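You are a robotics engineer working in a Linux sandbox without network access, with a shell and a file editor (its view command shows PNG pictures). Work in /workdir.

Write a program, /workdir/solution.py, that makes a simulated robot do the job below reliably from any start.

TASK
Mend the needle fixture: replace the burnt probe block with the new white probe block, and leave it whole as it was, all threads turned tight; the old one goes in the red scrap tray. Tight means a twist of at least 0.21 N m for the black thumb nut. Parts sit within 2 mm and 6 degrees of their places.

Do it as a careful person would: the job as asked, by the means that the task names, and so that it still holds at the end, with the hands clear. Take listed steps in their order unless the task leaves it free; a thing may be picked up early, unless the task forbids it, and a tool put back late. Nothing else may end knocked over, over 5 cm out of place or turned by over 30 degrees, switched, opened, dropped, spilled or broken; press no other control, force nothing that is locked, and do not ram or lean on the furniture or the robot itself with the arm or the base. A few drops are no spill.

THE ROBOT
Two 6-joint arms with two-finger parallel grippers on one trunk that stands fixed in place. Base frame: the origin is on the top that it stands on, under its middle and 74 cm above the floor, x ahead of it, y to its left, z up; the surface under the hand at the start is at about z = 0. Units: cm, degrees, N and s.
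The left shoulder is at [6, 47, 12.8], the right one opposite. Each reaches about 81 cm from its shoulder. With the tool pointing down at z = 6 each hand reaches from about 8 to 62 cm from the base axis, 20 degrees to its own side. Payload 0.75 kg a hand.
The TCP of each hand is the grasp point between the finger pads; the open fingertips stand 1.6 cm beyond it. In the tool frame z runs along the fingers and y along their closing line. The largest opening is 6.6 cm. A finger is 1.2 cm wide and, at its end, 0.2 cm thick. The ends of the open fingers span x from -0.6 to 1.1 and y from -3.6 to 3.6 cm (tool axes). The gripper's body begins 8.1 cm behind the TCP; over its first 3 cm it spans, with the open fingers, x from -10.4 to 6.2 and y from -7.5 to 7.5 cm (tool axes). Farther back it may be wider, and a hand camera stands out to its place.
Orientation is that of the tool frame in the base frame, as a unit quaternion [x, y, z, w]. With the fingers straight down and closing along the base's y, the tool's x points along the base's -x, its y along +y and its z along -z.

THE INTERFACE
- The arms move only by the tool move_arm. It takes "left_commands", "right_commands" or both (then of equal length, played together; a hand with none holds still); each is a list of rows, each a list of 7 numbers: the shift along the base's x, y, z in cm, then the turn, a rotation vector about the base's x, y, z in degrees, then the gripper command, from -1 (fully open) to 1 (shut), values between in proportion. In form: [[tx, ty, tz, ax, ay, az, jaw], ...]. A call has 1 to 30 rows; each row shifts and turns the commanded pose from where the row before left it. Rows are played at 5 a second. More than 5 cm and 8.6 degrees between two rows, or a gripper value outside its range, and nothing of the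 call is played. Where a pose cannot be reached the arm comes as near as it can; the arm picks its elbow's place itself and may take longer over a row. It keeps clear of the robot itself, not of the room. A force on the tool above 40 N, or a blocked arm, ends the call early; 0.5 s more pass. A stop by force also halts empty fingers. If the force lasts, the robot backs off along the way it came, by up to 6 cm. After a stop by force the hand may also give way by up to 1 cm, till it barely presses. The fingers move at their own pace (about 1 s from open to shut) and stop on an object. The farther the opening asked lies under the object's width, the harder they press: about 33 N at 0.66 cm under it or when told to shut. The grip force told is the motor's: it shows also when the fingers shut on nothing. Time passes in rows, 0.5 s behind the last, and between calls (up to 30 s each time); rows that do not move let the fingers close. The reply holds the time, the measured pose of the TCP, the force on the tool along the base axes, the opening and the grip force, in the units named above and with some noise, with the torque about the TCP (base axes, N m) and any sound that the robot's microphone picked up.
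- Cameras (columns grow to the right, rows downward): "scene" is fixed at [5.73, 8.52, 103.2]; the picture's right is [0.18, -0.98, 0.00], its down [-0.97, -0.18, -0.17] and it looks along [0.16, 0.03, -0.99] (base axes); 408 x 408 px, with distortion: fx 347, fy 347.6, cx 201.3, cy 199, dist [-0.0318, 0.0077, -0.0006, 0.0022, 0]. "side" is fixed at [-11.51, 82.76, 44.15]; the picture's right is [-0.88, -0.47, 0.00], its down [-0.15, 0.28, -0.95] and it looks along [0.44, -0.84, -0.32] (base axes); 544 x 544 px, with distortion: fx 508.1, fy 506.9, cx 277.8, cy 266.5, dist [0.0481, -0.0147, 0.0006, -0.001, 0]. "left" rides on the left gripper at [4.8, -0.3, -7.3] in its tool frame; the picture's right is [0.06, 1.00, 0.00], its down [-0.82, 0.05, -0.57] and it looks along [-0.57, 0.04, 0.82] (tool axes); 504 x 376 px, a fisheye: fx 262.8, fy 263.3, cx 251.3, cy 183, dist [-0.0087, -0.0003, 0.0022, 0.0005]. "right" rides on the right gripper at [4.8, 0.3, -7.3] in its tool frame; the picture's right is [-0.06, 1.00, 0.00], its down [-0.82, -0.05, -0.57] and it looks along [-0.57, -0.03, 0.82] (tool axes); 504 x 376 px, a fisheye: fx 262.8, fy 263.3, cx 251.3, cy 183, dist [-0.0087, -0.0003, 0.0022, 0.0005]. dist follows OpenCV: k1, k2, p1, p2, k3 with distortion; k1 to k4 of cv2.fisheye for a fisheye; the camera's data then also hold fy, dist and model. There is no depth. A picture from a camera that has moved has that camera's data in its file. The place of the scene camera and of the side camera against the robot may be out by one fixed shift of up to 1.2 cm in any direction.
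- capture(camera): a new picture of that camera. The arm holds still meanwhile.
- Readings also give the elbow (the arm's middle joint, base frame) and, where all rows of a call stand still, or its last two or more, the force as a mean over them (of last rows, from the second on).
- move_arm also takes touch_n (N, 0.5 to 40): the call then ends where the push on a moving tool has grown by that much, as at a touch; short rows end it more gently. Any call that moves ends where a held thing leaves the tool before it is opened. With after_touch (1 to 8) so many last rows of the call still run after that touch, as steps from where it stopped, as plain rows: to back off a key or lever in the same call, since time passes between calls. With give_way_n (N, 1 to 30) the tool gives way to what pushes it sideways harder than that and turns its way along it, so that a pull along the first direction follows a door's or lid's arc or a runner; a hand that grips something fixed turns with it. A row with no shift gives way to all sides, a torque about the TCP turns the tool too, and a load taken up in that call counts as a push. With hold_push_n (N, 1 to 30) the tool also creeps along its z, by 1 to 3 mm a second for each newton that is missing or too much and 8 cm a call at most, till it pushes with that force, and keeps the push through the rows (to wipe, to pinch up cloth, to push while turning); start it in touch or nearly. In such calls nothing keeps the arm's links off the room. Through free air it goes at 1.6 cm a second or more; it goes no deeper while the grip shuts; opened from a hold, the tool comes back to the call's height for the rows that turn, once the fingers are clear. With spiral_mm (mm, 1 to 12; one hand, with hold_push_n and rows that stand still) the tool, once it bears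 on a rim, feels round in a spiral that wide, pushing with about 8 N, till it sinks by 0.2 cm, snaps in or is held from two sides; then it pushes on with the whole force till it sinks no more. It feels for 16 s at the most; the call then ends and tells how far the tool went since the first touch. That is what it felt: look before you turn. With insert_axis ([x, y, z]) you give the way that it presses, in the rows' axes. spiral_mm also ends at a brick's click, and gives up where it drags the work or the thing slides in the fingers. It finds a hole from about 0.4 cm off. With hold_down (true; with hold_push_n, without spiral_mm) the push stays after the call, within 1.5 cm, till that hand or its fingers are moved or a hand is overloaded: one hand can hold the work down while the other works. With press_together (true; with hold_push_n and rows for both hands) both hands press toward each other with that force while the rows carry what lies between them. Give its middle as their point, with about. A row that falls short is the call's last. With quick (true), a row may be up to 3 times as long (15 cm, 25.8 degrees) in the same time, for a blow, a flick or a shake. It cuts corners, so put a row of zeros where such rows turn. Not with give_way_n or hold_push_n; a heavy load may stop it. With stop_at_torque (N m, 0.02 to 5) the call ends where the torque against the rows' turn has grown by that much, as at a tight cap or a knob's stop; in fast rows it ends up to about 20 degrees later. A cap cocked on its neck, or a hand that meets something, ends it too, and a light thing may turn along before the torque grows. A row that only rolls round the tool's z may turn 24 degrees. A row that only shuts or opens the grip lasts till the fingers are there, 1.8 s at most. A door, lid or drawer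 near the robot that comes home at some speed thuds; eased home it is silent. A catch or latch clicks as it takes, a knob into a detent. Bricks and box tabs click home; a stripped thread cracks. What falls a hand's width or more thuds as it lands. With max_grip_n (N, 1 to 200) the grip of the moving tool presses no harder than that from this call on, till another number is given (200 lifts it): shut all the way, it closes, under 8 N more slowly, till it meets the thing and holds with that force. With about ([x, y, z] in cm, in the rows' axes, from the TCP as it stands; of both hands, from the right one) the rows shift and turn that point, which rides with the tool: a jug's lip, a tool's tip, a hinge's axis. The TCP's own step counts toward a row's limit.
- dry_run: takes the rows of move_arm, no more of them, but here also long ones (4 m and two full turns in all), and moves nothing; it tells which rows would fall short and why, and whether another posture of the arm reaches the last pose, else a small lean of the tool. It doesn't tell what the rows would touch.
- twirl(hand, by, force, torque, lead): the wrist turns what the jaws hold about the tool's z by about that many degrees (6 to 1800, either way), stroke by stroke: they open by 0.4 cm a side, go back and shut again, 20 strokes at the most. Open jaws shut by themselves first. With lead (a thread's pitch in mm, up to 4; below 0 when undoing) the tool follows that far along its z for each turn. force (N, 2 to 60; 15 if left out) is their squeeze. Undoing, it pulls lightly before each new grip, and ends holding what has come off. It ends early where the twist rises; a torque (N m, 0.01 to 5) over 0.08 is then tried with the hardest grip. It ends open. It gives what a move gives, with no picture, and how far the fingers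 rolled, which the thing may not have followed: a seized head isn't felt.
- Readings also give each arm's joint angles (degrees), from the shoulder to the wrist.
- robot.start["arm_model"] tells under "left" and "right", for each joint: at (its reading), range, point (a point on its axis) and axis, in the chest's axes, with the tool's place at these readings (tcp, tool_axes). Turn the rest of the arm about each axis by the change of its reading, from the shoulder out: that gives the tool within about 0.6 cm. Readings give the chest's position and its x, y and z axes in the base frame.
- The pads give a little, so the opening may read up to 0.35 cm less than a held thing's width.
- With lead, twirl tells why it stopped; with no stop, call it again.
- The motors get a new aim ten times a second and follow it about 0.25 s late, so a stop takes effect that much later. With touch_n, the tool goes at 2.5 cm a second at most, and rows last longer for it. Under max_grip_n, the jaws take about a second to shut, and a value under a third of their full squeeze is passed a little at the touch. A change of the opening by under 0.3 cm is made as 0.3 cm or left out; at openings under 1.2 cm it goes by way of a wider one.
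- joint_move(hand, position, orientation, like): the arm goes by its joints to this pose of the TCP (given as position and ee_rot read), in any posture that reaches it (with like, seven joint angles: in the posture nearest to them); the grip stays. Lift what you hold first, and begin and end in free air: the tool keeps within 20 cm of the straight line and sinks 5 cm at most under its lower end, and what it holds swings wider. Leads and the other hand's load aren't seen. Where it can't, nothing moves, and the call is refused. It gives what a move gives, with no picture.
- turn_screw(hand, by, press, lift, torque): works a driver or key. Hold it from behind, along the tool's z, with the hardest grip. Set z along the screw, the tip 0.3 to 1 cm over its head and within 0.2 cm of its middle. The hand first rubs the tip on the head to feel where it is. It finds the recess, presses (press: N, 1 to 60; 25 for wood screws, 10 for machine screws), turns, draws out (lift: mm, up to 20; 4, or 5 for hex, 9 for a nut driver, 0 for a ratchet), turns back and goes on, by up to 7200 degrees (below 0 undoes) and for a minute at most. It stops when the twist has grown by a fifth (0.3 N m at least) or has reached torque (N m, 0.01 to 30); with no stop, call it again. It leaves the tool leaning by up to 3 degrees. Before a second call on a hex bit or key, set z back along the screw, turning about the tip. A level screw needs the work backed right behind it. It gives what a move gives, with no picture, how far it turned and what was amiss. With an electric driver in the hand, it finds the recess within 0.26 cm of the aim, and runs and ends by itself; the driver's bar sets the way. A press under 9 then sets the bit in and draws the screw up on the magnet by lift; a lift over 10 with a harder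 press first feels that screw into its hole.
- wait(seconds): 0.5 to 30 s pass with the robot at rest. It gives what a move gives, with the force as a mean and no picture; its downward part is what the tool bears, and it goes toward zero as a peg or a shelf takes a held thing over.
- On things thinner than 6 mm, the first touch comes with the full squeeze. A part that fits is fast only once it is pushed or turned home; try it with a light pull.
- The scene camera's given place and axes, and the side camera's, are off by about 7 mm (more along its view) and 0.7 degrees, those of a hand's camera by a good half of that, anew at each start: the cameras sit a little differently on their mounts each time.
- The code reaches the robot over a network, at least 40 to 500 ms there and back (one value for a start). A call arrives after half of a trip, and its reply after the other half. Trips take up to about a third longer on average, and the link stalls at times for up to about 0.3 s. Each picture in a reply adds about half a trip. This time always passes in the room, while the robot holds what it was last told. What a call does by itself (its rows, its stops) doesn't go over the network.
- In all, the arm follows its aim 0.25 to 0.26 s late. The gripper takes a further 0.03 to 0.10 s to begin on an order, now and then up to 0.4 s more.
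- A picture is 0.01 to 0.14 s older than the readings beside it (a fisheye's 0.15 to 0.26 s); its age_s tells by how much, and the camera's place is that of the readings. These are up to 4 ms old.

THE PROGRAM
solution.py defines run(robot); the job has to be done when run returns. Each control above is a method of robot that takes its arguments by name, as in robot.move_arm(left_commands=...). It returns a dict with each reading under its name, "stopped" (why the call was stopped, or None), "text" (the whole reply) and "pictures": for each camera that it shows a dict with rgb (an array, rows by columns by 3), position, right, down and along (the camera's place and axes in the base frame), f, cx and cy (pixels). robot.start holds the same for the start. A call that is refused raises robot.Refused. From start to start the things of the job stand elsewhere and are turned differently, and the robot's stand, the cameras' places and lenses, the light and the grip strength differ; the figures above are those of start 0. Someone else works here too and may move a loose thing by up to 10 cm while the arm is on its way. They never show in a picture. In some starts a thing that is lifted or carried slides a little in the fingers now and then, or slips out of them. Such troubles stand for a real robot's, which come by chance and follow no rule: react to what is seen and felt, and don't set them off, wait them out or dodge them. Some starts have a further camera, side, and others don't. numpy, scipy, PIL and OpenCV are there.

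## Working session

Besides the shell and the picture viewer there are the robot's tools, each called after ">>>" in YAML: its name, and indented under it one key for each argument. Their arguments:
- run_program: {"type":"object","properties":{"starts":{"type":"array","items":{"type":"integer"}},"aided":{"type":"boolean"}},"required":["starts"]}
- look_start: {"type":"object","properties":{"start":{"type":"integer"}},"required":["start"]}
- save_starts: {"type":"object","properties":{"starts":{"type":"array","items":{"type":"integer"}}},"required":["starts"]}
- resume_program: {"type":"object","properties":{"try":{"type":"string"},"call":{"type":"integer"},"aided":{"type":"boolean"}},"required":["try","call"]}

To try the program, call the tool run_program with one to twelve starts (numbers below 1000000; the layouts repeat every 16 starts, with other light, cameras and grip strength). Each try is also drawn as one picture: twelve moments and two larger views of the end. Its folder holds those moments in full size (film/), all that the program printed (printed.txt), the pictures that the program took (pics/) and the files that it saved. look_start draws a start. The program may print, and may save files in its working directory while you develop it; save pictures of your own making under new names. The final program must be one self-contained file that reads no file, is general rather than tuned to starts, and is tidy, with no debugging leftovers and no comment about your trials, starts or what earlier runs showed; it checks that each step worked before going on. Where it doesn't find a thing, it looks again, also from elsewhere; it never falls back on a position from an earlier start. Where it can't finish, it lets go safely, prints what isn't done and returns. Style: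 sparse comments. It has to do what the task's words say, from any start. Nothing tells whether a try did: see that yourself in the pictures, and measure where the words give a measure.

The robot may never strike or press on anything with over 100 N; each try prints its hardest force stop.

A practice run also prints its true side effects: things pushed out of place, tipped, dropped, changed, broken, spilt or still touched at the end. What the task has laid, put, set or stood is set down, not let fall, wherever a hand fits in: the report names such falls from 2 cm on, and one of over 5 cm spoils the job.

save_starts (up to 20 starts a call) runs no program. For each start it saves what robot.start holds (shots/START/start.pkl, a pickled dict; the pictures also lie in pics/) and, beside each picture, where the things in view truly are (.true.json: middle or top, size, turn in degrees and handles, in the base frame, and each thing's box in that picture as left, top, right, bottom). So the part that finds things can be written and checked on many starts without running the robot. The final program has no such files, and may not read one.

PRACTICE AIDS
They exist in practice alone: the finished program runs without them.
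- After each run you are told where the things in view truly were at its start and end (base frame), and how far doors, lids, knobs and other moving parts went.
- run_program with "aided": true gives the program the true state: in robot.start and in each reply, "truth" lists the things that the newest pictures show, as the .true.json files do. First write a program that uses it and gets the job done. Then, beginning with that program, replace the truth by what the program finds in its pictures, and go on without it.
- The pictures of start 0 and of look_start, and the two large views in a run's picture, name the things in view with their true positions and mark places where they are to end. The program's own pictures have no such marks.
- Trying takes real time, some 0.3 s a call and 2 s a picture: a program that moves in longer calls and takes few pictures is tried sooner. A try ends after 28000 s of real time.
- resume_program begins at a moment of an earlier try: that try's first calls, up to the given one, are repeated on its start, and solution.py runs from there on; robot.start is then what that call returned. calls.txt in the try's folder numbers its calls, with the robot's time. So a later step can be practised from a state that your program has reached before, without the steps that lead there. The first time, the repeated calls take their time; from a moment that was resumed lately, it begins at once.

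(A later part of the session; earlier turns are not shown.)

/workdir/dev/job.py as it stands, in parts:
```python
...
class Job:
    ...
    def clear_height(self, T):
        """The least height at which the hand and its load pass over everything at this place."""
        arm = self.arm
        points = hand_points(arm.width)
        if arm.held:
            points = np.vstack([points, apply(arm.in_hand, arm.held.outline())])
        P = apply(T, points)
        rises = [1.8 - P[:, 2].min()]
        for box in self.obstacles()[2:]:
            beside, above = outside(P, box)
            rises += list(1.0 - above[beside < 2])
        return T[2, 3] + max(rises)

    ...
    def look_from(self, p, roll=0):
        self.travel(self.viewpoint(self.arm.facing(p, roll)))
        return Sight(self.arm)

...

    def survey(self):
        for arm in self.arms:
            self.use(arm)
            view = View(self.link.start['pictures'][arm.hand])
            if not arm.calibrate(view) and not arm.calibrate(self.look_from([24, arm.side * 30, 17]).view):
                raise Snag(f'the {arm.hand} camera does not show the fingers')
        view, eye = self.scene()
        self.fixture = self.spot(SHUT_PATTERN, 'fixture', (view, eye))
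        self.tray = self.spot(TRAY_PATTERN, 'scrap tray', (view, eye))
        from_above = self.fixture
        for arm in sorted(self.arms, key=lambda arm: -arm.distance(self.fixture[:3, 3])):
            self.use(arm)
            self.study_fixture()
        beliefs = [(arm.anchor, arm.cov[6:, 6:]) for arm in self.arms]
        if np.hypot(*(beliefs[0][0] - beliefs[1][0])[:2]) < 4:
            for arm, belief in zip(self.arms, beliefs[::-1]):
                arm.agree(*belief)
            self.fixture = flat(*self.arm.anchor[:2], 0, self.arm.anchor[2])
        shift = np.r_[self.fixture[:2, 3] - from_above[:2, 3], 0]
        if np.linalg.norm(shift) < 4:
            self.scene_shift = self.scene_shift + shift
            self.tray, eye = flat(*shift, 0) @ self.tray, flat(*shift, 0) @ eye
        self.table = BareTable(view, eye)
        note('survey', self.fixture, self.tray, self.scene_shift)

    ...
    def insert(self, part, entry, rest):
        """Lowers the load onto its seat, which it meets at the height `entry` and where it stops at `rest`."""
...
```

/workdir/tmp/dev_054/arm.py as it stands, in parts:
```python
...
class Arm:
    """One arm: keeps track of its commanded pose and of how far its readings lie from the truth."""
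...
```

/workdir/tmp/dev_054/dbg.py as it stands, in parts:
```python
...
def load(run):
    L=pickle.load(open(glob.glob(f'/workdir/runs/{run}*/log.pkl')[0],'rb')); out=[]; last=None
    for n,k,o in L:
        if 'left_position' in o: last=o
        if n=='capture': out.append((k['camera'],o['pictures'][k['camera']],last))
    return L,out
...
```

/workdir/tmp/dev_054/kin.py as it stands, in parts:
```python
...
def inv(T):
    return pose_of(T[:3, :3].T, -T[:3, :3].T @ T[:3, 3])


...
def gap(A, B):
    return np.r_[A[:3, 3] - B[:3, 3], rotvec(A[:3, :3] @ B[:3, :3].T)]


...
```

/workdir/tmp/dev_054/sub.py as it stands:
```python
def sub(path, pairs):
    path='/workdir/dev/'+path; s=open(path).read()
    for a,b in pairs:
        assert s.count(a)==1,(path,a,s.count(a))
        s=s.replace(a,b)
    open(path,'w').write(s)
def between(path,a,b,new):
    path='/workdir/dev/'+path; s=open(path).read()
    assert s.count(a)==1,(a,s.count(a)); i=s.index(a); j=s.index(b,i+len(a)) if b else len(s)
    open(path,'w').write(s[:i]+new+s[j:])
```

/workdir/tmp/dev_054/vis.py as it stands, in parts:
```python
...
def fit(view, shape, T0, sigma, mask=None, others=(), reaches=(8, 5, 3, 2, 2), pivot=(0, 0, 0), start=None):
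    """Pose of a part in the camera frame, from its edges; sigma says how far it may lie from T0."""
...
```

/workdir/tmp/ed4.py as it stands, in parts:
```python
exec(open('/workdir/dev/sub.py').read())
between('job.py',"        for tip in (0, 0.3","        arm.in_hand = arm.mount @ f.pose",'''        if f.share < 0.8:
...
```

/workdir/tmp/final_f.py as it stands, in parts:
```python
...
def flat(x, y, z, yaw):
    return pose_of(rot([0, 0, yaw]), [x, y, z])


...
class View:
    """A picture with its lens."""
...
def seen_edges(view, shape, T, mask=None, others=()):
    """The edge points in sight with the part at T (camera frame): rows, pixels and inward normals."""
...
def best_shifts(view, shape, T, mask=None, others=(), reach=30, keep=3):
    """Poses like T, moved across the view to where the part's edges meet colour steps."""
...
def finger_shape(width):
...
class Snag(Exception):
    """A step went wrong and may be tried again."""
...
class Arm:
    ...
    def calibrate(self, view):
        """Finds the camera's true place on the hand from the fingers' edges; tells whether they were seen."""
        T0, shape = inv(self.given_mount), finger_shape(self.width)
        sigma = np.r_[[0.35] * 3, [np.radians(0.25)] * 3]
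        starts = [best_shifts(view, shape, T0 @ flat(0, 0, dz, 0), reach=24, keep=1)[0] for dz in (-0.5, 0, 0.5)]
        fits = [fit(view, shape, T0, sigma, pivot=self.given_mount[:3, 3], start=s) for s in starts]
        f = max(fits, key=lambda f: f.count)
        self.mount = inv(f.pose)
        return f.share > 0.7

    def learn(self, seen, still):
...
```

```bash
cd /workdir && cat > tmp/ca4.py <<'E'
import sys,pickle,importlib,glob,time
sys.path.insert(0,'/workdir/tmp')
S=importlib.import_module('final_f')
import numpy as np, cv2
np.set_printoptions(precision=2,suppress=True,linewidth=200)
L=pickle.load(open('runs/056_start283/log.pkl','rb'))
st=L[0][2]
class K: start=st; last=st
arm=S.Arm(K,'left'); v=S.View(st['pictures']['left'])
T0, shape = S.inv(arm.given_mount), S.finger_shape(arm.width)
res=[]
for sg,reaches in ((0.35,(8,5,3,2,2)),(0.8,(8,5,3,2,2)),(0.8,(4,3,2,2))):
  sigma = np.r_[[sg] * 3, [np.radians(0.25)] * 3]
  print(sg,reaches)
  t=time.time()
  for dz in np.arange(-2,2.1,.4):
    for s in S.best_shifts(v, shape, T0 @ S.flat(0, 0, dz, 0), reach=40, keep=2):
        f=S.fit(v, shape, T0, sigma, pivot=arm.given_mount[:3, 3], start=s,reaches=reaches)
        res.append(f)
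        if f.share>.6: print(round(dz,1),S.gap(S.inv(s),arm.given_mount)[:3],f.count,round(f.share,2),S.gap(S.inv(f.pose),arm.given_mount)*[1,1,1,57,57,57])
  print(time.time()-t)
f=max(res,key=lambda f:f.count)
im=cv2.resize(v.rgb.astype(np.uint8),None,fx=2,fy=2,interpolation=cv2.INTER_CUBIC)
for T,c in ((T0,(255,0,0)),(f.pose,(0,255,0))):
    E,uv,n=S.seen_edges(v,shape,T)
    for p in uv: cv2.circle(im,tuple(np.round(p*2+.5).astype(int)),1,c,-1)
cv2.imwrite('tmp/a.png',im[...,::-1])
E
python3 tmp/ca4.py
```

```text
0.35 (8, 5, 3, 2, 2)
-1.2 [-0.3  -0.36  1.2 ] 132 0.68 [-0.06 -0.2   0.36 -0.11  0.01 -0.11]
-0.8 [-0.12 -0.18  0.8 ] 132 0.68 [-0.06 -0.2   0.36 -0.12  0.01 -0.11]
-0.4 [-0.06 -0.19  0.4 ] 132 0.68 [-0.06 -0.2   0.36 -0.12  0.01 -0.11]
-0.0 [ 0.13  0.   -0.  ] 121 0.62 [ 0.04 -0.09  0.06 -0.11  0.02  0.22]
0.4 [ 0.13 -0.4  -0.4 ] 117 0.6 [ 0.17 -0.45 -0.61 -0.13 -0.03  0.07]
0.4 [ 0.2  0.  -0.4] 117 0.6 [ 0.28  0.06 -0.51 -0.19  0.01  0.04]
0.8 [ 0.34  0.14 -0.8 ] 120 0.62 [ 0.28  0.06 -0.51 -0.19  0.01  0.03]
1.2 [ 0.43 -0.21 -1.2 ] 142 0.73 [ 0.35 -0.39 -0.94  0.1  -0.1  -0.49]
1.6 [ 0.51 -0.29 -1.6 ] 143 0.74 [ 0.36 -0.39 -0.95  0.1  -0.1  -0.49]
1.6 [ 0.59 -0.07 -1.6 ] 141 0.73 [ 0.38 -0.37 -1.02  0.05 -0.08 -0.45]
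2.0 [ 0.68 -0.15 -2.  ] 142 0.73 [ 0.36 -0.39 -0.95  0.1  -0.1  -0.48]
1.2982277870178223
0.8 (8, 5, 3, 2, 2)
-1.2 [-0.3  -0.36  1.2 ] 133 0.69 [-0.06 -0.2   0.37 -0.13  0.   -0.11]
-0.8 [-0.12 -0.18  0.8 ] 132 0.68 [-0.07 -0.2   0.37 -0.13  0.01 -0.12]
-0.4 [-0.06 -0.19  0.4 ] 133 0.69 [-0.07 -0.2   0.37 -0.13  0.01 -0.12]
-0.0 [ 0.13  0.   -0.  ] 122 0.63 [ 0.23  0.06 -0.77 -0.19  0.07  0.07]
0.4 [ 0.13 -0.4  -0.4 ] 117 0.6 [ 0.17 -0.45 -0.62 -0.15 -0.02  0.06]
0.4 [ 0.2  0.  -0.4] 122 0.63 [ 0.23  0.06 -0.77 -0.19  0.07  0.08]
0.8 [ 0.41 -0.21 -0.8 ] 176 0.91 [ 0.57 -0.23 -1.65 -0.23  0.04 -0.06]
0.8 [ 0.34  0.14 -0.8 ] 122 0.63 [ 0.23  0.06 -0.77 -0.19  0.07  0.08]
1.2 [ 0.43 -0.21 -1.2 ] 176 0.91 [ 0.57 -0.23 -1.65 -0.23  0.04 -0.06]
1.6 [ 0.51 -0.29 -1.6 ] 176 0.91 [ 0.57 -0.23 -1.65 -0.23  0.04 -0.06]
1.6 [ 0.59 -0.07 -1.6 ] 176 0.91 [ 0.57 -0.23 -1.65 -0.23  0.04 -0.06]
2.0 [ 0.68 -0.15 -2.  ] 176 0.91 [ 0.57 -0.23 -1.65 -0.23  0.04 -0.06]
1.288055181503296
0.8 (4, 3, 2, 2)
-0.8 [-0.12 -0.18  0.8 ] 133 0.69 [-0.07 -0.2   0.37 -0.13  0.01 -0.12]
-0.4 [-0.06 -0.19  0.4 ] 132 0.68 [-0.07 -0.2   0.37 -0.13  0.01 -0.12]
-0.0 [ 0.13  0.   -0.  ] 121 0.62 [ 0.03 -0.09  0.07 -0.11  0.02  0.21]
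0.4 [ 0.13 -0.4  -0.4 ] 118 0.61 [ 0.17 -0.45 -0.62 -0.14 -0.02  0.06]
0.4 [ 0.2  0.  -0.4] 119 0.61 [ 0.04 -0.08  0.04 -0.1   0.02  0.23]
0.8 [ 0.41 -0.21 -0.8 ] 135 0.7 [ 0.55 -0.24 -1.58 -0.16  0.   -0.08]
0.8 [ 0.34  0.14 -0.8 ] 117 0.6 [ 0.28  0.06 -0.52 -0.18  0.02  0.07]
1.2 [ 0.43 -0.21 -1.2 ] 176 0.91 [ 0.57 -0.23 -1.65 -0.23  0.04 -0.06]
1.6 [ 0.51 -0.29 -1.6 ] 176 0.91 [ 0.57 -0.23 -1.65 -0.23  0.04 -0.06]
1.6 [ 0.59 -0.07 -1.6 ] 176 0.91 [ 0.57 -0.23 -1.65 -0.23  0.04 -0.06]
2.0 [ 0.68 -0.15 -2.  ] 176 0.91 [ 0.57 -0.23 -1.65 -0.23  0.04 -0.06]
1.267286777496338
```

View /workdir/tmp/a.png

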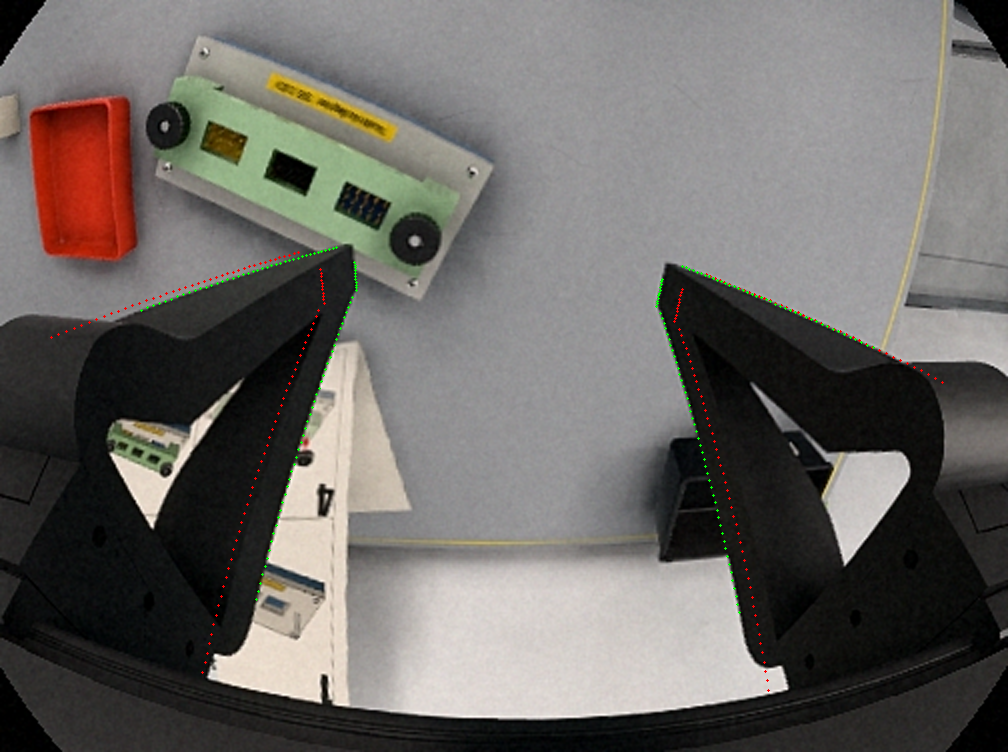

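```bash
cd /workdir && cp -r dev tmp/dev_056 && python3 - <<'E'
exec(open('/workdir/dev/sub.py').read())
sub('arm.py',[("""        sigma = np.r_[[0.35] * 3, [np.radians(0.25)] * 3]
        starts = [best_shifts(view, shape, T0 @ flat(0, 0, dz, 0), reach=24, keep=1)[0] for dz in (-0.5, 0, 0.5)]
""","""        sigma = np.r_[[0.8] * 3, [np.radians(0.25)] * 3]
        starts = [T for dz in np.arange(-2, 2.1, 0.5)
                  for T in best_shifts(view, shape, T0 @ flat(0, 0, dz, 0), reach=40, keep=2)]
"""),("return f.share > 0.7\n","return f.share > 0.8\n")])
sub('job.py',[("""            view = View(self.link.start['pictures'][arm.hand])
            if not arm.calibrate(view) and not arm.calibrate(self.look_from([24, arm.side * 30, 17]).view):
                raise Snag(f'the {arm.hand} camera does not show the fingers')
""","""            if not any(arm.calibrate(view) for view in self.finger_views()):
                raise Snag(f'the {arm.hand} camera does not show the fingers')
"""),
("""    def survey(self):
""","""    def finger_views(self):
        """Yields pictures of the open fingers, each against other ground."""
        arm = self.arm
        yield View(self.link.start['pictures'][arm.hand])
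        for x, y, roll in ((24, 30, 0), (26, 16, 40), (30, 42, -40)):
            yield self.look_from([x, arm.side * y, 17], arm.side * roll).view

    def survey(self):
""")])
E
python3 final.py && cp solution.py tmp/final_g.py && cat > tmp/ca5.py <<'E'
import sys,pickle,importlib,time
sys.path.insert(0,'/workdir/tmp')
import final_f as A, final_g as B
import numpy as np
from multiprocessing import Pool
np.set_printoptions(precision=2,suppress=True,linewidth=200)
starts=pickle.load(open('tmp/starts.pkl','rb'))
def one(a):
    n,h=a; s=starts[n]
    class K: start=s; last=s
    x=A.Arm(K,h); okA=x.calibrate(A.View(s['pictures'][h]))
    y=B.Arm(K,h); v=B.View(s['pictures'][h]); okB=y.calibrate(v)
    f=B.fit(v,B.finger_shape(y.width),B.inv(y.mount),np.r_[[.01]*3,[1e-4]*3],reaches=(2,))
    return [n,h=='left',okA,okB,f.share,*(B.gap(y.mount,x.mount)*[1,1,1,57,57,57])]
with Pool(2) as p: R=np.array(p.map(one,[(n,h) for n in starts for h in ('left','right')]),float)
print(len(R)); print(np.percentile(R[:,4:],[0,1,5,50,95,99,100],axis=0))
print(R[np.argsort(R[:,4])[:8]]); print(R[np.argsort(-np.abs(R[:,5:8]).max(1))[:8]])
E
OMP_NUM_THREADS=1 timeout 560 python3 tmp/ca5.py
```

```text
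1873 lines
408
[[0.69 0.   0.   0.   0.   0.   0.  ]
 [0.88 0.   0.   0.   0.   0.   0.  ]
 [0.92 0.   0.   0.   0.   0.   0.  ]
 [0.98 0.   0.   0.   0.   0.   0.  ]
 [1.   0.   0.   0.   0.   0.   0.  ]
 [1.   0.   0.   0.   0.   0.   0.  ]
 [1.   0.   0.   0.   0.   0.   0.  ]]
[[283.     1.     0.     0.     0.69   0.     0.     0.     0.     0.     0.  ]
 [158.     1.     1.     1.     0.74   0.     0.     0.     0.     0.     0.  ]
 [104.     0.     1.     1.     0.87   0.     0.     0.     0.     0.     0.  ]
 [ 64.     1.     1.     1.     0.88   0.     0.     0.     0.     0.     0.  ]
 [152.     0.     1.     1.     0.88   0.     0.     0.     0.     0.     0.  ]
 [177.     0.     1.     1.     0.89   0.     0.     0.     0.     0.     0.  ]
 [ 48.     1.     1.     1.     0.89   0.     0.     0.     0.     0.     0.  ]
 [219.     1.     1.     1.     0.9    0.     0.     0.     0.     0.     0.  ]]
[[ 0.    1.    1.    1.    0.91  0.    0.    0.    0.    0.    0.  ]
 [ 0.    0.    1.    1.    0.98  0.    0.    0.    0.    0.    0.  ]
 [ 1.    1.    1.    1.    0.98  0.    0.    0.    0.    0.    0.  ]
 [ 1.    0.    1.    1.    0.99  0.    0.    0.    0.    0.    0.  ]
 [10.    1.    1.    1.    0.99  0.    0.    0.    0.    0.    0.  ]
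 [10.    0.    1.    1.    0.99  0.    0.    0.    0.    0.    0.  ]
 [11.    1.    1.    1.    0.94  0.    0.    0.    0.    0.    0.  ]
 [11.    0.    1.    1.    0.94  0.    0.    0.    0.    0.    0.  ]]  File "<stdin>", line 15
    ""","""    def finger_views(self):
        ^^^^^^^^^^^^^^^^^^^^^^^^^^^^^^
SyntaxError: invalid syntax. Perhaps you forgot a comma?
```

```bash
cd /workdir && sed -n 260,640p dev/job.py
```

```text
        return [(arm.held.shape, inv(arm.mount) @ arm.in_hand)] if arm.held else []

    def alike(self, T):
        """The fixture looks much the same turned half round; this picks the way it is known to stand."""
        return min((T, T @ flat(0, 0, 0, np.pi)), key=lambda T: abs(wrap(yaw_of(T) - yaw_of(self.fixture))))

    def see_fixture(self, sight):
        arm, shut = sight.arm, self.plate.state in ('seated', 'lost')
        known, others = arm.cov is not None, self.occluders(sight)
        sigma = [0.7, 0.7, 0.1, 0.004, 0.004, 0.05] if known else [2, 2, 2, 0.08, 0.08, 0.1]

        def guesses():
            hand = flat(*arm.pose[:2, 3], 0, 0)
            for play in (0, 0.08, -0.08) if known else ():
                yield hand @ flat(0, 0, 0, play) @ inv(hand) @ self.fixture
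            for pattern in self.fixture_patterns():
                for T, _ in search(sight.view, sight.eye, pattern, self.fixture[:2, 3], 13, sight.mask, 2):
                    yield self.alike(T)

        fits = []
        for guess in guesses():
            T = inv(sight.eye) @ guess
            shape = fixture_shape(shut, self.plate.state == 'lost')
            f = locate(sight.view, shape, T, sigma, sight.mask, others, 22 if known else 30)
            if shut and self.loosened:
                f = fit(sight.view, fixture_shape(shut, True), T, sigma, sight.mask, others, (5, 3, 2, 2), start=f.pose)
            if f.share > 0.65 and f.count > (40 if known else 80):
                fits.append(f)
                if f.share > 0.8:
                    break
            note('SEE POOR', f.count, f.share)
        if fits:
            f = max(fits, key=lambda f: f.count * f.share)
            arm.learn(f.pose, arm.hand in self.undisturbed)
            self.undisturbed.add(arm.hand)
            self.fixture = sight.eye @ f.pose
            note('see', f.count, f.share, self.fixture, f.spread[:3])
        return bool(fits)

    def look_at_fixture(self):
        sight = Sight(self.arm)
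        if self.arm.held:
            self.see_held(sight)
        if not self.see_fixture(sight):
            raise Snag('the fixture is not in sight')
        return sight

    def see_held(self, sight):
        """Measures how the load sits in the fingers."""
        arm, part = sight.arm, sight.arm.held
        guess, pivot = inv(arm.mount) @ arm.in_hand, part.hand_pose(-1)[:3, 3]
        axes = [1, 0, 2, 4, 3, 5] if part.endwise() else range(6)
        sigma = np.take([0.4, 0.2, 0.4, 0.001, 0.06 if part is self.plate else 0.001, 0.004], axes)
        f = locate(sight.view, part.shape, guess, sigma, sight.mask, reach=16, pivot=pivot)
        if f.share < 0.8:
            sigma = np.take([0.6, 0.1, 0.6, 0.01, 0.2, 0.01], axes)
            slants = [np.take([0, 0, 0, 0, a, 0], axes) for a in (0, 0.3, -0.3)]
            fits = [locate(sight.view, part.shape, guess @ nudge(d, pivot), sigma, sight.mask, reach=24, pivot=pivot)
                    for d in slants]
            tipped = max(fits, key=lambda f: f.count * f.share)
            note('tipped', f.share, tipped.share)
            f = tipped if tipped.share > f.share + 0.1 and tipped.count > f.count else f
        note('held', f.count, f.share, dg(gap(inv(arm.mount @ f.pose), part.hand_pose())))
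        if f.share < 0.5 or lean(arm.mount @ f.pose) > 20 or abs(apply(arm.mount @ f.pose, pivot)[1]) > 0.25:
            raise Snag(f'the {part.name} has shifted in the fingers')
        arm.in_hand = arm.mount @ f.pose

    def see_seated(self, sight, part, rises, least=0.55):
        """Where a part sits against its seat on the fixture, or None where it isn't seen there."""
        seat = inv(sight.eye) @ self.fixture @ part.seat
        sigma = [0.12, 0.12, 1.5, 0.002, 0.002, 0.002] if part.round else [0.15, 0.15, 1.5, 0.02, 0.02, 0.02]
        starts = [seat @ flat(0, 0, z, 0) for z in rises]
        fits = [fit(sight.view, part.shape, seat, sigma, sight.mask, reaches=(6, 4, 3, 2, 2), start=T) for T in starts]
        if max(f.share for f in fits) < 0.7:
            sigma[:3] = 0.4, 0.4, 0.15
            fits += [locate(sight.view, part.shape, T, sigma, sight.mask, reach=14) for T in starts]
        f = max(fits, key=lambda f: f.count * f.share)
        note('seated', f.count, f.share, dg(gap(inv(seat) @ f.pose, np.eye(4))))
        return (inv(seat) @ f.pose)[:3, 3] if f.share > least and f.count > 20 else None

    def fit_small(self, sight, part):
        """A nut or a block that stands on the table."""
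        view, eye = sight.view, sight.eye
        found = search(view, eye, part.pattern, part.pose[:2, 3], 14, sight.mask, 4)
        found.sort(key=lambda c: 0.01 * np.linalg.norm(c[0][:2, 3] - part.pose[:2, 3]) - c[1])
        sigma = [1.5, 1.5, 0.4, 0.025, 0.025, 0.01 if part.round else 0.3]
        for T in [part.pose] * part.measured + [T for T, _ in found]:
            if self.taken(T, part):
                continue
            fits = []
            for turn in [0] if part.round or T is part.pose else turns(180, 22.5):
                guess = flat(*T[:2, 3], 0, yaw_of(part.pose) + turn)
                fits.append(locate(view, part.shape, inv(eye) @ guess, sigma, sight.mask, reach=16))
                if fits[-1].share > 0.9:
                    break
            f = max(fits, key=lambda f: f.share * f.count)
            note('small', part.name, f.count, f.share, eye @ f.pose)
            if f.share > 0.7 and f.count > 30 and part.has_its_colour(view, f.pose):
                return f
        return None

    def fit_loose_plate(self, sight):
        """The plate on the table or, after a slip, slanting on top of other things."""
        view, eye, plate = sight.view, sight.eye, self.plate
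        slants = [(0, 0), (0, 0.14), (0, -0.14), (0, 0.3), (0, -0.3), (0.35, 0), (-0.35, 0)]

        def guesses():
            if plate.measured:
                yield plate.pose
            for rise in (0, 3, 5.5, 1.5, 7):
                pattern = PLATE_HEIGHT + rise, *plate.pattern[1:]
                for T, _ in search(view, eye, pattern, plate.pose[:2, 3], 14, sight.mask, 2):
                    T = flat(*T[:2, 3], rise, yaw_of(plate.pose) + wrap(2 * (yaw_of(T) - yaw_of(plate.pose))) / 2)
                    for slant in slants if rise else slants[:1]:
                        yield T @ nudge(np.array([0, 0, 0, *slant, 0]), PLATE_HEIGHT * Z)

        best = None
        for T in guesses():
            sigma = [1.5, 1.5, 1, 0.2, 0.15, 0.3] if perched(T) else [1.5, 1.5, 0.4, 0.025, 0.025, 0.3]
            f = locate(view, plate.shape, inv(eye) @ T, sigma, sight.mask, reach=16, pivot=PLATE_HEIGHT * Z)
            least = best.share if best else 0.82 if perched(eye @ f.pose) else 0.7
            # a plate on its back fits as one that is sunk into the table
            if f.count > 60 and f.share > least and (eye @ f.pose)[2, 3] > -0.8:
                best = f
                note('plate', f.count, f.share, eye @ f.pose)
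                if f.share > 0.85:
                    break
        return best

    def see_loose(self, sight, part):
        """Looks for a part round where it was last known, and updates its pose."""
        f = self.fit_loose_plate(sight) if part is self.plate else self.fit_small(sight, part)
        if f:
            part.pose, part.state, part.measured = sight.eye @ f.pose, 'lying', True
            if part is not self.plate or not perched(part.pose):
                part.pose = raised(level(part.pose), part.pose[2, 3])
        return bool(f)

    def see_scrapped(self, sight):
        found = search(sight.view, sight.eye, SCRAP_PATTERN, self.tray[:2, 3], 5, sight.mask, 2)
        note('scrapped?', [(apply(inv(self.tray), T[:3, 3]), score) for T, score in found])
        return any(score > 0.5 and outside(T[:3, 3], (self.tray, 4.9, 3.4, 0))[0] == 0 for T, score in found)

    def find(self, part):
        """Looks for a part from ever farther away."""
        part.state, part.aside, last = 'lost', 0.0, part.pose
        seat = self.fixture @ part.seat
        if part is not self.plate and last is not None and np.hypot(*gap(last, seat)[:2]) < 3:
            self.use(self.nearest(seat)).grip(OPENING)
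            if self.see_seated(self.over_seat(part, 4, 0 if part.round else None), part, (0, 0.4, 0.8)) is not None:
                part.state, part.fallen = 'seated', True
                return

        def guesses():
            if last is not None:
                yield from ((last, roll) for roll in (0, 120, -120))
            yield from ((T, 0) for T in self.scene_search(part)[:3])
            yield from ((T, 0) for T in self.sweep(part.pattern) if part is self.plate or not self.taken(T, part))

        for T, roll in guesses():
            if not NEAREST < T[0, 3] < FARTHEST or self.nearest(T).distance(T[:3, 3]) < 18:
                continue
            self.use(self.arm if self.arm and self.arm.gets_to(T[:3, 3]) else self.nearest(T))
            ahead = min(T[0, 3], self.fixture[0, 3] + 5)
            sight = self.look_from([ahead, T[1, 3], 18 if part is self.plate else 15], roll)
            if part is self.old and outside(T[:3, 3], (self.tray, 6.5, 5, 0))[0] < 4 and self.see_scrapped(sight):
                part.state = 'scrapped'
                return
            part.pose, part.measured = T, False
            if self.see_loose(sight, part):
                if part is self.plate and self.lies_on_seat(part):
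                    part.state = 'seated'
                return
            part.pose = last
        raise Snag(f'the {part.name} is not to be seen')

    def lies_on_seat(self, part):
        T = inv(self.fixture @ part.seat) @ part.pose
        return np.linalg.norm(T[:3, 3]) < 1 and abs(np.sin(yaw_of(T))) < 0.1 and lean(T) < 3

    def see_tray(self):
        """Updates the tray's pose; tells the doubt that is left, which is large where its ends are out of sight."""
        sight = Sight(self.arm)
        self.see_held(sight)
        found = [T for T, _ in search(sight.view, sight.eye, TRAY_PATTERN, self.tray[:2, 3], 13, sight.mask, 1)]
        sigma = [2, 2, 0.4, 0.02, 0.02, 0.2]
        for T in [self.tray] + found + [pose_of(self.tray[:3, :3], T[:3, 3]) for T in found]:
            f = locate(sight.view, tray_shape(), inv(sight.eye) @ T, sigma, sight.mask, self.occluders(sight), 40)
            note('tray', f.count, f.share, sight.eye @ f.pose, f.spread[:2])
            if f.share > 0.72 and f.count > 30:
                self.tray = level(sight.eye @ f.pose)
                return f.spread[:2].max()
        return np.inf

    # Taking up and setting down

    def free_spot(self, part, arms):
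        """A pose on the bare table for the part, where these arms have room to grip it."""
        here = self.arm.pose @ self.arm.in_hand
        spots = np.array([[x, y, 0] for x in np.arange(4, 40, 1.0) for y in np.arange(-38, 38, 1.0)])
        spots = spots[np.all([arm.reaches(spots + 12 * Z) & (arm.distance(spots) > 24) for arm in arms], 0)]
        boxes, best = self.obstacles(), (np.inf, None)
        cost = 0.1 * np.linalg.norm(spots[:, :2] - here[:2, 3], axis=1)
        cost += np.maximum(spots[:, 0] - self.fixture[0, 3] + 3, 0)
        cost += np.maximum(MAST_BERTH - np.linalg.norm(spots, axis=1), 0) + 2 * self.arm.cramp(spots + 11 * Z)
        if len(arms) == 1:
            cost += 10 * np.all([arm.distance(spots) < 60 for arm in self.arms], 0)
        hand = apply(part.hand_pose(), hand_points(part.gape() + 0.6))
        for turn in np.radians(np.arange(-90, 91, 15)):
            yaw = yaw_of(here) + turn
            foot = placed(part.outline(), spots, yaw)
            wide = placed(part.outline() * (1 + 2.5 / part.size) * [1, 1, 0], spots, yaw)
            space = np.minimum(room(foot, boxes), room(placed(hand, spots, yaw), boxes) + 0.5)
            roll = np.abs(wrap(yaw + part.turn - self.arm.bearing(spots)))
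            total = cost + abs(turn) + 3 * np.maximum(4.5 - space, 0) ** 2 + 25 * (1 - self.table.at(wide).mean(1))
            total[(space < 1) | (roll > 2.4)] = np.inf
            if total.min() < best[0]:
                best = total.min(), flat(*spots[total.argmin()], yaw)
        if best[1] is None:
            raise Stuck(f'there is no room on the table for the {part.name}')
        note('spot', part.name, best[0], best[1])
        return best[1]

    def grasp(self, arm, part):
        """The best grip for taking a part off the table, with the hand's opening and pose; None if out of reach."""
        if not arm.gets_to(part.pose[:3, 3]):
            return None
        if part is self.plate:
            grips = [(part.turn + turn, aside) for turn in turns(360, 180) for aside in (0, RAIL_Y, -RAIL_Y)]
        elif part.round:
            grips = [(heading(arm.pose) - yaw_of(part.pose) + turn, 0) for turn in turns(360, 30)]
        else:
            grips = [(part.turn + turn, 0) for turn in turns(360, 90)]
        options, boxes = [], self.obstacles(part)
        for turn, aside in grips:
            trial = part.gripped(turn, aside)
            T, gape = part.pose @ trial.hand_pose(), trial.gape()
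            sides = np.minimum(room(apply(T, hand_points(gape)).reshape(2, -1, 3), boxes), 1.2)
            play = (gape - trial.width()) / 2 - 0.35
            T = T @ flat(0, np.clip((sides[0] - sides[1]) / 2, -play, play), 0, 0)
            space = room(apply(T, hand_points(gape)), boxes)
            cost = abs(arm.roll(T) - arm.roll(arm.pose)) + 2 * max(2 - space, 0) + 20 * max(0.4 - space, 0)
            cost += 6 * trial.endwise() + 20 * (part is self.plate and turn != part.turn)
            cost += 4 * bool(aside) + 2 * (aside != part.aside)
            cost += 12 * sum(np.linalg.norm(gap(T, B) * [1, 1, 0, 0, 0, 2]) < 0.9 for B in arm.barred)
            if abs(arm.roll(T)) < 2.85:
                options.append((cost, turn, aside, min(OPENING, gape + 0.7 * (space > 1 and not aside)), T))
        return min(options, key=lambda o: o[0])[1:]

    def close_on(self, part):
        arm = self.arm
        arm.grip(0, max_grip_n=30)
        if part.fallen and arm.width > part.width() + 0.35:
            # a block that is cocked in its pocket rights itself as it comes up
            start = arm.pose
            if arm.draw_up(start, 1.2, 13) and not arm.grips(part):
                arm.move(start, 0.45, False)
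        if not arm.grips(part):
            raise Snag(f'the fingers missed the {part.name}')
        self.hold(part)

    def hold(self, part):
        if part.round:
            part.turn = 0.0
        self.arm.held, self.arm.in_hand = part, inv(part.hand_pose())
        part.state, part.fallen = 'held', False

    def pick(self, part):
        arm = self.arm
        stages = [(12.5 - part.hold, 2.5), (part.size[2] + 2.3 - part.hold, 0.35), (0, 0.25)]

        def aim():
            grasp = self.grasp(arm, part)
            if grasp is None:
                raise Snag(f'the {part.name} is out of reach')
            part.turn, part.aside, opening, goal = grasp
            return opening, arm.eased(goal @ flat(0, 0, -stages[stage][0], 0), 0 if stage else 4)

        stage = 0
        for _ in range(9):
            opening, goal = aim()
            if stage < 2 and abs(arm.width - opening) > 0.35:
                arm.grip(opening)
            if stage == 0 or np.hypot(*gap(goal, arm.pose)[:2]) > 1.5:
                self.travel(goal)
            if stage:
                arm.settle(goal, 0.15, 0.15 if stage == 2 else 0.4, 1.5, 3)
            if not self.see_loose(Sight(arm), part):
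                part.state = 'lost'
                raise Snag(f'the {part.name} is not where it was')
            e = gap(aim()[1], arm.pose)
            miss = np.hypot(*e[:2]) + (0 if part.round else 2 * abs(e[5]))
            if miss < stages[stage][1]:
                stage += 1
            elif miss > 0.8 and stage == 2:
                arm.move(raised(arm.pose, stages[1][0]), 0.7)
                stage = 1
            if stage == len(stages):
                break
        else:
            raise Snag(f'the hand did not come to rest at the {part.name}')
        self.close_on(part)
        if part is self.plate and perched(part.pose):
            bottom = part.box()[3] - PLATE_HEIGHT
            arm.move(raised(level(part.pose), bottom) @ inv(arm.in_hand), 0.4)
            self.lift_out(part, max(STUD_TOP + 1.8 - bottom, 0.9))
        else:
            arm.move(raised(arm.pose, 2), 0.7)
            self.see_held(Sight(arm))

    def bring_near(self, part, arm):
        """Has the other hand pass a part over by way of the table, where it is too far off for this one."""
        if part.state == 'lost':
            self.find(part)
        if part.state == 'lying' and self.grasp(arm, part) is None:
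            self.use(next(other for other in self.arms if other is not arm))
            self.pick(part)
        if part.state == 'held' and arm.held is not part:
            self.put(self.free_spot(part, self.arms))

    def take(self, part, arm):
        self.bring_near(part, arm)
        if part.state != 'held':
            self.use(arm)
            self.pick(part)
        for _ in range(3):
            if not (part.aside or part is self.new and (part.endwise() or lean(arm.in_hand) > 10)):
                return
            self.put(self.free_spot(part, [arm]))
            self.pick(part)
        raise Snag(f'the {part.name} is not gripped squarely')

    def sink(self, goal, rest, wiggle=0.0):
        """Lowers the load in light steps, circling a little where it stalls; tells how far above `rest` it stays."""
        arm = self.arm
        above, stalls, step = arm.pose[2, 3] - goal[2, 3], 0, 0.75
        while stalls < 4:
            depth = max(above - (0.45 if stalls else step), rest - 0.4)
            path = arm.line(raised(goal, depth), 0.3)
            if stalls and wiggle:
                end, r = path[-1], wiggle * stalls
                path += [flat(r * np.cos(a), r * np.sin(a), 0, 0) @ end for a in turns(450, 45)] + [end, end]
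            arm.follow(path, False)
            was, above = above, arm.pose[2, 3] - goal[2, 3]
            note('sink', stalls, depth, dg(gap(arm.pose, goal)), arm.force)
            if above < rest + 0.22 and depth < rest - 0.2:
                break
            stalls, step = (stalls + 1, 0.75) if above > (was + depth) / 2 - 0.03 else (0, 1.0)
        return above - rest

    def let_go(self, state):
        arm, part = self.arm, self.arm.held
        part.pose, part.state, part.measured = level(arm.pose @ arm.in_hand), state, True
        arm.held, start = None, arm.pose
        arm.grip(part.gape())
        # a finger that brushes the part can catch on it
        for aside, pull in ((0, 9), (0.3, 9), (-0.3, 9), (0, 20)):
            if arm.draw_up(start @ flat(0, aside, 0, 0), part.size[2] + 3.2 - part.hold, pull):
                return
        raise Snag(f'the fingers do not come clear of the {part.name}')

    def put(self, spot):
        arm, part = self.arm, self.arm.held
        self.travel(raised(spot, 2.5) @ inv(arm.in_hand))
        self.see_held(Sight(arm))
        arm.settle(raised(spot, 1) @ inv(arm.in_hand), 0.4, 0.5, 1.5, 2)
        if self.sink(spot @ inv(arm.in_hand), 0.15) > 0.65:
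            self.table.block(spot[:2, 3], 5)
            raise Snag(f'something is in the way of the {part.name}')
        self.let_go('lying')
        if not self.see_loose(Sight(arm), part):
            part.state = 'lost'
            raise Snag(f'the {part.name} is not where it was put')

    def lay_down(self):
        """Sets the load down by touch alone."""
        part = self.arm.held
        goal = self.free_spot(part, [self.arm]) @ part.hand_pose()
        self.travel(raised(goal, 4))
        self.sink(goal, 0)
        self.let_go('lost')
```

```bash
cd /workdir && sed -n 640,1010p dev/job.py; cat dev/tail.py dev/head.py
```

```text
        self.let_go('lost')

    # The steps of the job

    def over_seat(self, part, rise, roll=None):
        """Brings the hand over a part's seat and looks at the fixture."""
        arm = self.arm
        if roll is None:
            part.turn = min(turns(360, 180), key=lambda turn: abs(arm.roll(self.fixture @ downward([0, 0, 0], turn))))
        for z in (13.5, part.seat[2, 3] + part.hold + rise):
            p = apply(self.fixture, [part.seat[0, 3], 0, z])
            self.travel(downward(p, yaw_of(self.fixture) + part.turn) if roll is None else arm.facing(p, roll))
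            if z == 13.5 and not self.see_fixture(Sight(arm)):
                self.study_fixture()
                raise Snag('the fixture was not in sight')
        return self.look_at_fixture()

    def centre_on(self, nut, offset):
        arm = self.arm
        goal = downward(apply(self.fixture @ nut.seat, offset + nut.hold * Z), heading(arm.pose))
        arm.settle(goal, 0.12, 0.25, 0.9, 3)
        arm.relax()
        note('centre', dg(gap(arm.pose, goal)), np.degrees(arm.slack))

    def see_nut(self, nut, about=None):
        rises = (0, 0.4, 0.8) if about is None else (about, about - 0.25, about + 0.25)
        offset = self.see_seated(self.look_at_fixture(), nut, rises)
        if offset is None:
            raise Snag('the nut is not to be seen on its stud')
        return offset

    def turn_nut(self, nut, to, force=25, **options):
        self.undisturbed.clear()
        self.loosened, nut.fallen = True, False
        stopped = self.arm.stroke(to, 0, max_grip_n=force, **options)
        note('turned', stopped, self.arm.force, self.arm.twist, self.arm.width, np.degrees(self.arm.joints[5]))
        if not self.arm.grips(nut):
            raise Snag('the fingers missed the nut')
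        return stopped

    def wind_back(self, nut, to):
        """Lets the nut go and turns the hand back, high enough to pass over the needles."""
        arm = self.arm
        arm.move(downward(arm.pose[:3, 3] + 1.1 * Z, heading(arm.pose)), 0.6, width=nut.gape())
        arm.stroke(to)

    def unscrew(self, nut):
        if nut.state == 'seated':
            arm = self.use(self.nearest(self.fixture @ nut.seat))
            arm.grip(nut.gape())
            self.over_seat(nut, 2.6, -ROLL)
            offset, free = self.see_nut(nut), 0
            if nut.home is None:
                nut.home = min(offset[2], 0.1)
            for _ in range(16):
                self.centre_on(nut, offset)
                if nut.fallen:
                    self.close_on(nut)
                    break
                self.turn_nut(nut, ROLL)
                free += ramp(offset[2] - nut.home, TRAVEL - 0.3, TRAVEL - 0.05)
                if free > 1.8:
                    break
                self.wind_back(nut, -ROLL)
                offset = self.see_nut(nut, offset[2] + 0.1)
            else:
                raise Snag('the nut does not come undone')
            self.lift_out(nut, 1.8)
        self.set_aside(nut)

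    def lift_out(self, part, by):
        arm = self.arm
        self.hold(part)
        self.undisturbed.clear()
        if not arm.draw_up(arm.pose, by, 13):
            arm.held, part.state = None, 'seated'
            raise Snag(f'the {part.name} is still fast')
        self.see_held(Sight(arm))

    def set_aside(self, part):
        if part.state == 'held':
            self.put(self.free_spot(part, [self.arm]))

    def take_out(self, part, by):
        arm = self.use(self.nearest(self.fixture))
        arm.grip(OPENING if part.fallen else part.gape())
        self.over_seat(part, 2.2)
        for rise in (1.2, 0):
            arm.settle(self.fixture @ part.seat @ part.hand_pose(rise), 0.1, 0.2, 1, 4)
            if rise:
                self.look_at_fixture()
        self.close_on(part)
        self.lift_out(part, by)

    def remove_plate(self):
        plate = self.plate
        if plate.state == 'seated':
            self.take_out(plate, 5.4)
        elif plate.state == 'lying' and perched(plate.pose):
            self.take(plate, self.nearest(self.fixture))
        self.set_aside(plate)

    def tray_spot(self, arm, least_room=1):
        """The best pose in the tray for the burnt block from this arm, or None."""
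        options = []
        for x in np.linspace(-2.7, 2.7, 5):
            for y in (-1.3, 0, 1.3):
                for turn in turns(360, 90):
                    T = self.tray @ downward([x, y, self.old.hold + 0.4], turn)
                    space = room(apply(T, hand_points(self.old.gape())), self.obstacles('tray'))
                    clear = space >= least_room and T[0, 3] + arm.side * T[1, 3] > 0
                    if clear and arm.reaches(T[:3, 3] + 5 * Z) and abs(arm.roll(T)) < 2.6:
                        cost = np.hypot(x, 2 * y) + 0.5 * abs(arm.roll(T) - arm.roll(arm.pose))
                        options.append((cost + 3 * max(4 - space, 0) + 2 * arm.cramp(T[:3, 3] + 4 * Z), T))
        return min(options, key=lambda o: o[0])[1] if options else None

    def over_tray(self, height, least_room=1):
        goal = self.tray_spot(self.arm, least_room)
        if goal is None:
            raise Snag('the tray is out of reach')
        return raised(goal, height - goal[2, 3])

    def study_tray(self):
        """Looks at the tray from one place after another until its ends and its sides are measured."""
        arm = self.arm
        for height, back, turn in ((11, 3, 0), (14, 0, 0.7), (14, 4, 0), (14, 0, -0.7), (17, 0, 0)):
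            T = self.viewpoint(self.over_tray(height, 0) @ flat(back, 0, 0, turn))
            if abs(arm.roll(T)) < 2.8:
                self.travel(T)
                if self.see_tray() < 0.5:
                    return
        self.tray = self.spot(TRAY_PATTERN, 'scrap tray', self.scene())
        self.use(arm)
        raise Snag('the tray was not where it was expected')

    def scrap_old(self):
        part = self.old
        if part.state == 'scrapped':
            return
        if part.state == 'seated':
            self.take_out(part, 2.7)
        first = self.arm or self.nearest(self.tray)
        arm = first if self.tray_spot(first) is not None else self.nearest(self.tray)
        self.take(part, arm)
        for _ in range(3):
            self.study_tray()
            goal, before = self.over_tray(7.8), self.tray
            self.travel(goal)
            arm.settle(goal, 0.4, 0.6, 2, 2)
            doubt = self.see_tray()
            sure = doubt < 0.5 or (np.isfinite(doubt) and np.hypot(*gap(self.tray, before)[:2]) < 1.5)
            if sure and np.all(np.abs(apply(inv(self.tray), arm.pose[:3, 3])[:2]) < [3.4, 1.9]):
                break
        else:
            raise Snag('the hand did not come to rest over the tray')
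        goal = level(arm.pose @ arm.in_hand) @ inv(arm.in_hand)
        arm.move(raised(goal, 1.8), 0.8)
        if self.sink(goal, 0.4) > 0.8:
            raise Snag('the burnt block did not reach the floor of the tray')
        self.let_go('scrapped')
        if not self.see_scrapped(Sight(arm)):
            part.state = 'lost'
            raise Snag('the burnt block is not to be seen in the tray')

    def seat_goal(self, part, rise):
        """The hand's pose that holds the load this far above its seat."""
        arm = self.arm
        target = self.fixture @ part.seat @ flat(0, 0, rise, 0)
        if part.round:
            return target @ flat(0, 0, 0, yaw_of(inv(target) @ arm.pose @ arm.in_hand)) @ inv(arm.in_hand)
        goals = [target @ flat(0, 0, 0, a) @ inv(arm.in_hand) for a in turns(360, 180)]
        if part is self.plate and abs(arm.roll(goals[0])) < 2.8:
            return goals[0]
        return min(goals, key=lambda T: abs(arm.roll(T)))

    def misfit(self, part):
        """How far the load's lower end lies beside its seat, and how far above."""
        P = inv(self.fixture @ part.seat) @ self.arm.pose @ self.arm.in_hand
        ends = np.array([[k * (0 if part.round else 0.88 * part.size[0]), 0, 0] for k in (-1, 1)])
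        there = apply(P, ends * np.sign(P[0, 0]))
        return np.linalg.norm((there - ends)[:, :2], axis=1).max(), P[2, 3]

    def line_up(self, part, rise, off):
        arm = self.arm
        for _ in range(6):
            goal = self.seat_goal(part, rise)
            arm.settle(goal, 0.6 * off, 0.2, 0.45 if part is self.plate else 0.9, 3)
            if part is self.plate:
                self.see_held(Sight(arm))
            else:
                self.look_at_fixture()
            beside, above = self.misfit(part)
            note('line up', beside, above, dg(gap(arm.pose, self.seat_goal(part, rise))))
            if beside < off and abs(above - rise) < 0.3:
                return

    def insert(self, part, entry, rest):
        """Lowers the load onto its seat, which it meets at the height `entry` and where it stops at `rest`."""
        arm = self.arm
        for _ in range(4):
            self.line_up(part, entry + 0.35, 0.1)
            self.undisturbed.clear()
            left = self.sink(self.seat_goal(part, 0), rest, 0.14)
            truth(arm)
            if left < 0.3:
                return
            arm.move(self.seat_goal(part, entry + 0.8), 0.7)
        raise Snag(f'the {part.name} does not go onto its seat')

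    def check_seated(self, part):
        offset = self.see_seated(self.look_at_fixture(), part, (0, 0.5, 1.0))
        if offset is None or offset[2] > 0.22:
            raise Snag(f'the {part.name} does not sit home')

    def sits_home(self, part):
        self.use(self.nearest(self.fixture)).grip(part.gape())
        offset = self.see_seated(self.over_seat(part, 4), part, (0, 0.5, 1.0), 0.8)
        return offset is not None and offset[2] < 0.15

    def fit_new(self):
        part = self.new
        if part.state == 'seated':
            if self.sits_home(part):
                return
            self.take_out(part, 2.7)
        self.take(part, self.nearest(self.fixture))
        self.travel(self.seat_goal(part, 5))
        self.look_at_fixture()
        if lean(self.arm.in_hand) > 10:
            raise Snag('the white block hangs askew in the fingers')
        self.line_up(part, 3.2, 0.3)
        self.insert(part, BASE_TOP - POCKET_FLOOR, 0)
        self.let_go('seated')
        self.check_seated(part)

    def fit_plate(self):
        part = self.plate
        if part.state == 'seated':
            if self.sits_home(part):
                return
            self.take_out(part, 5.4)
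        self.take(part, self.nearest(self.fixture))
        # the plate hides the fixture once it is over it
        self.travel(self.fixture @ flat(0, -7.5, 0, 0) @ inv(self.fixture) @ self.seat_goal(part, 5.2))
        self.look_at_fixture()
        self.travel(self.seat_goal(part, 5.2))
        self.insert(part, STUD_TOP - BASE_TOP, 0)
        self.let_go('seated')
        self.check_seated(part)

    def tighten(self, nut, near):
        """One clockwise stroke, in small steps from where the twist rises; tells the greatest twist read."""
        arm, peak = self.arm, 0
        force = 200 if near else 25
        while arm.wrist > 8 - ROLL and self.turn_nut(nut, -ROLL, force, step=10 if near else 23, stop_at_torque=0.12):
            for k in range(9):
                if arm.width < nut.width() - 0.22:
                    return 0
                if arm.wrist < -ROLL or (k > 2 and peak < 0.15):
                    break
                self.turn_nut(nut, arm.wrist - 5, 200, step=2.5)
                peak = max(peak, arm.twist)
                if peak > FIRM:
                    break
            if peak > 0.15:
                break
        return peak

    def screw_on(self, nut):
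        arm = self.nearest(self.fixture @ nut.seat)
        if nut.state == 'seated':
            self.use(arm).grip(nut.gape())
            self.over_seat(nut, 2.6, ROLL)
        else:
            self.take(nut, arm)
            self.travel(arm.facing(apply(self.fixture @ nut.seat, [0, 0, nut.hold + 4]), ROLL))
            self.look_at_fixture()
            self.insert(nut, STUD_TOP - NUT_SEAT, TRAVEL)
            arm.held, nut.state = None, 'seated'
            if np.hypot(*arm.in_hand[:2, 3]) < 0.25 and lean(arm.in_hand) < 3:
                self.turn_nut(nut, -ROLL)
            self.wind_back(nut, ROLL)
        offset = self.see_nut(nut)
        for _ in range(14):
            self.centre_on(nut, offset)
            peak = self.tighten(nut, offset[2] < 0.2)
            truth(arm)
            self.wind_back(nut, ROLL)
            offset = self.see_nut(nut, max(offset[2] - 0.1, 0))
            if peak > TIGHT and offset[2] > 0.28:
                self.unscrew(nut)
                raise Snag('the nut seized before it was down')
            if peak > TIGHT:
                print(f'nut tightened to {peak:.2f} N m as read')
                return
        raise Snag('the nut does not come tight')

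    def fetch_new(self):
        self.bring_near(self.new, self.nearest(self.fixture))

    def steps(self):
        return ([('find the fixture and the tray', self.survey), ('find the white block', self.fetch_new)]
                + [('undo a nut', self.unscrew, nut) for nut in self.nuts]
                + [('lift the plate off', self.remove_plate), ('scrap the burnt block', self.scrap_old),
                   ('fit the white block', self.fit_new), ('put the plate back', self.fit_plate)]
                + [('tighten a nut', self.screw_on, nut) for nut in self.nuts])

    # When something goes wrong

    def come_clear(self):
        """Raises the hand from the work and makes sure of its load."""
        arm = self.arm
        if arm is None:
            return
        part = arm.held
        if part and not arm.grips(part):
            arm.held, part.state, part.pose = None, 'lost', level(arm.pose @ arm.in_hand)
            self.undisturbed.clear()
        if not arm.held and arm.jaw > 0.9:
            arm.grip(max(arm.width + 1.2, 4))
        arm.move(downward([*arm.pose[:2, 3], max(arm.pose[2, 3], 12)], heading(arm.pose)), 1.0)
        if arm.held:
            try:
                self.see_held(Sight(arm))
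            except Snag:
                self.lay_down()

    def recover(self):
        self.come_clear()
        for part in self.parts:
            if part.state == 'lost' and part.pose is not None:
                self.find(part)

    def attempt(self, step, *args):
        for tries in range(6):
            try:
                if tries:
                    self.recover()
                step(*args)
                return True
            except (Snag, self.link.Refused) as snag:
                print(snag)
                note('SNAG', snag)
                truth(self.arm or self.arms[0])
            except Stuck as stuck:
                print(stuck)
                break
        return False

    def withdraw(self):
        for _ in range(4):
            try:
                self.come_clear()
                if self.arm and self.arm.held:
                    self.lay_down()
                self.park()
                return True
            except (Snag, Stuck, self.link.Refused) as snag:
                print(snag)
        return False
class Link:
    """The robot with its latest readings."""

    def __init__(self, robot):
        self.robot, self.Refused = robot, robot.Refused
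        self.start = self.last = robot.start

    def move_arm(self, **arguments):
        self.last = self.robot.move_arm(**arguments)
        return self.last

    def capture(self, camera):
        return self.robot.capture(camera=camera)


def run(robot):
    job = Job(Link(robot))
    steps = job.steps()
    while steps and job.attempt(*steps[0][1:]):
        steps.pop(0)
    left = [step[0] for step in steps]
    if not job.withdraw():
        left.append('take the hands clear')
    print('Not done: ' + ', '.join(left) if left else 'The fixture is mended.')
"""Replaces the burnt probe block of the needle fixture with the new white one.

The scene camera finds the things roughly. The hand cameras then fit edge models to the fixture, to the loose parts
and to the load in the fingers, which also shows how far the arms' readings lie from the truth. Every step is checked
by sight or touch and is taken up again when it fails. Lengths are in cm; the fixture's frame lies on the table under
the middle of its plate, with x along the row of blocks.
"""
import copy

import cv2
import numpy as np
from scipy.spatial.transform import Rotation as Rot
```

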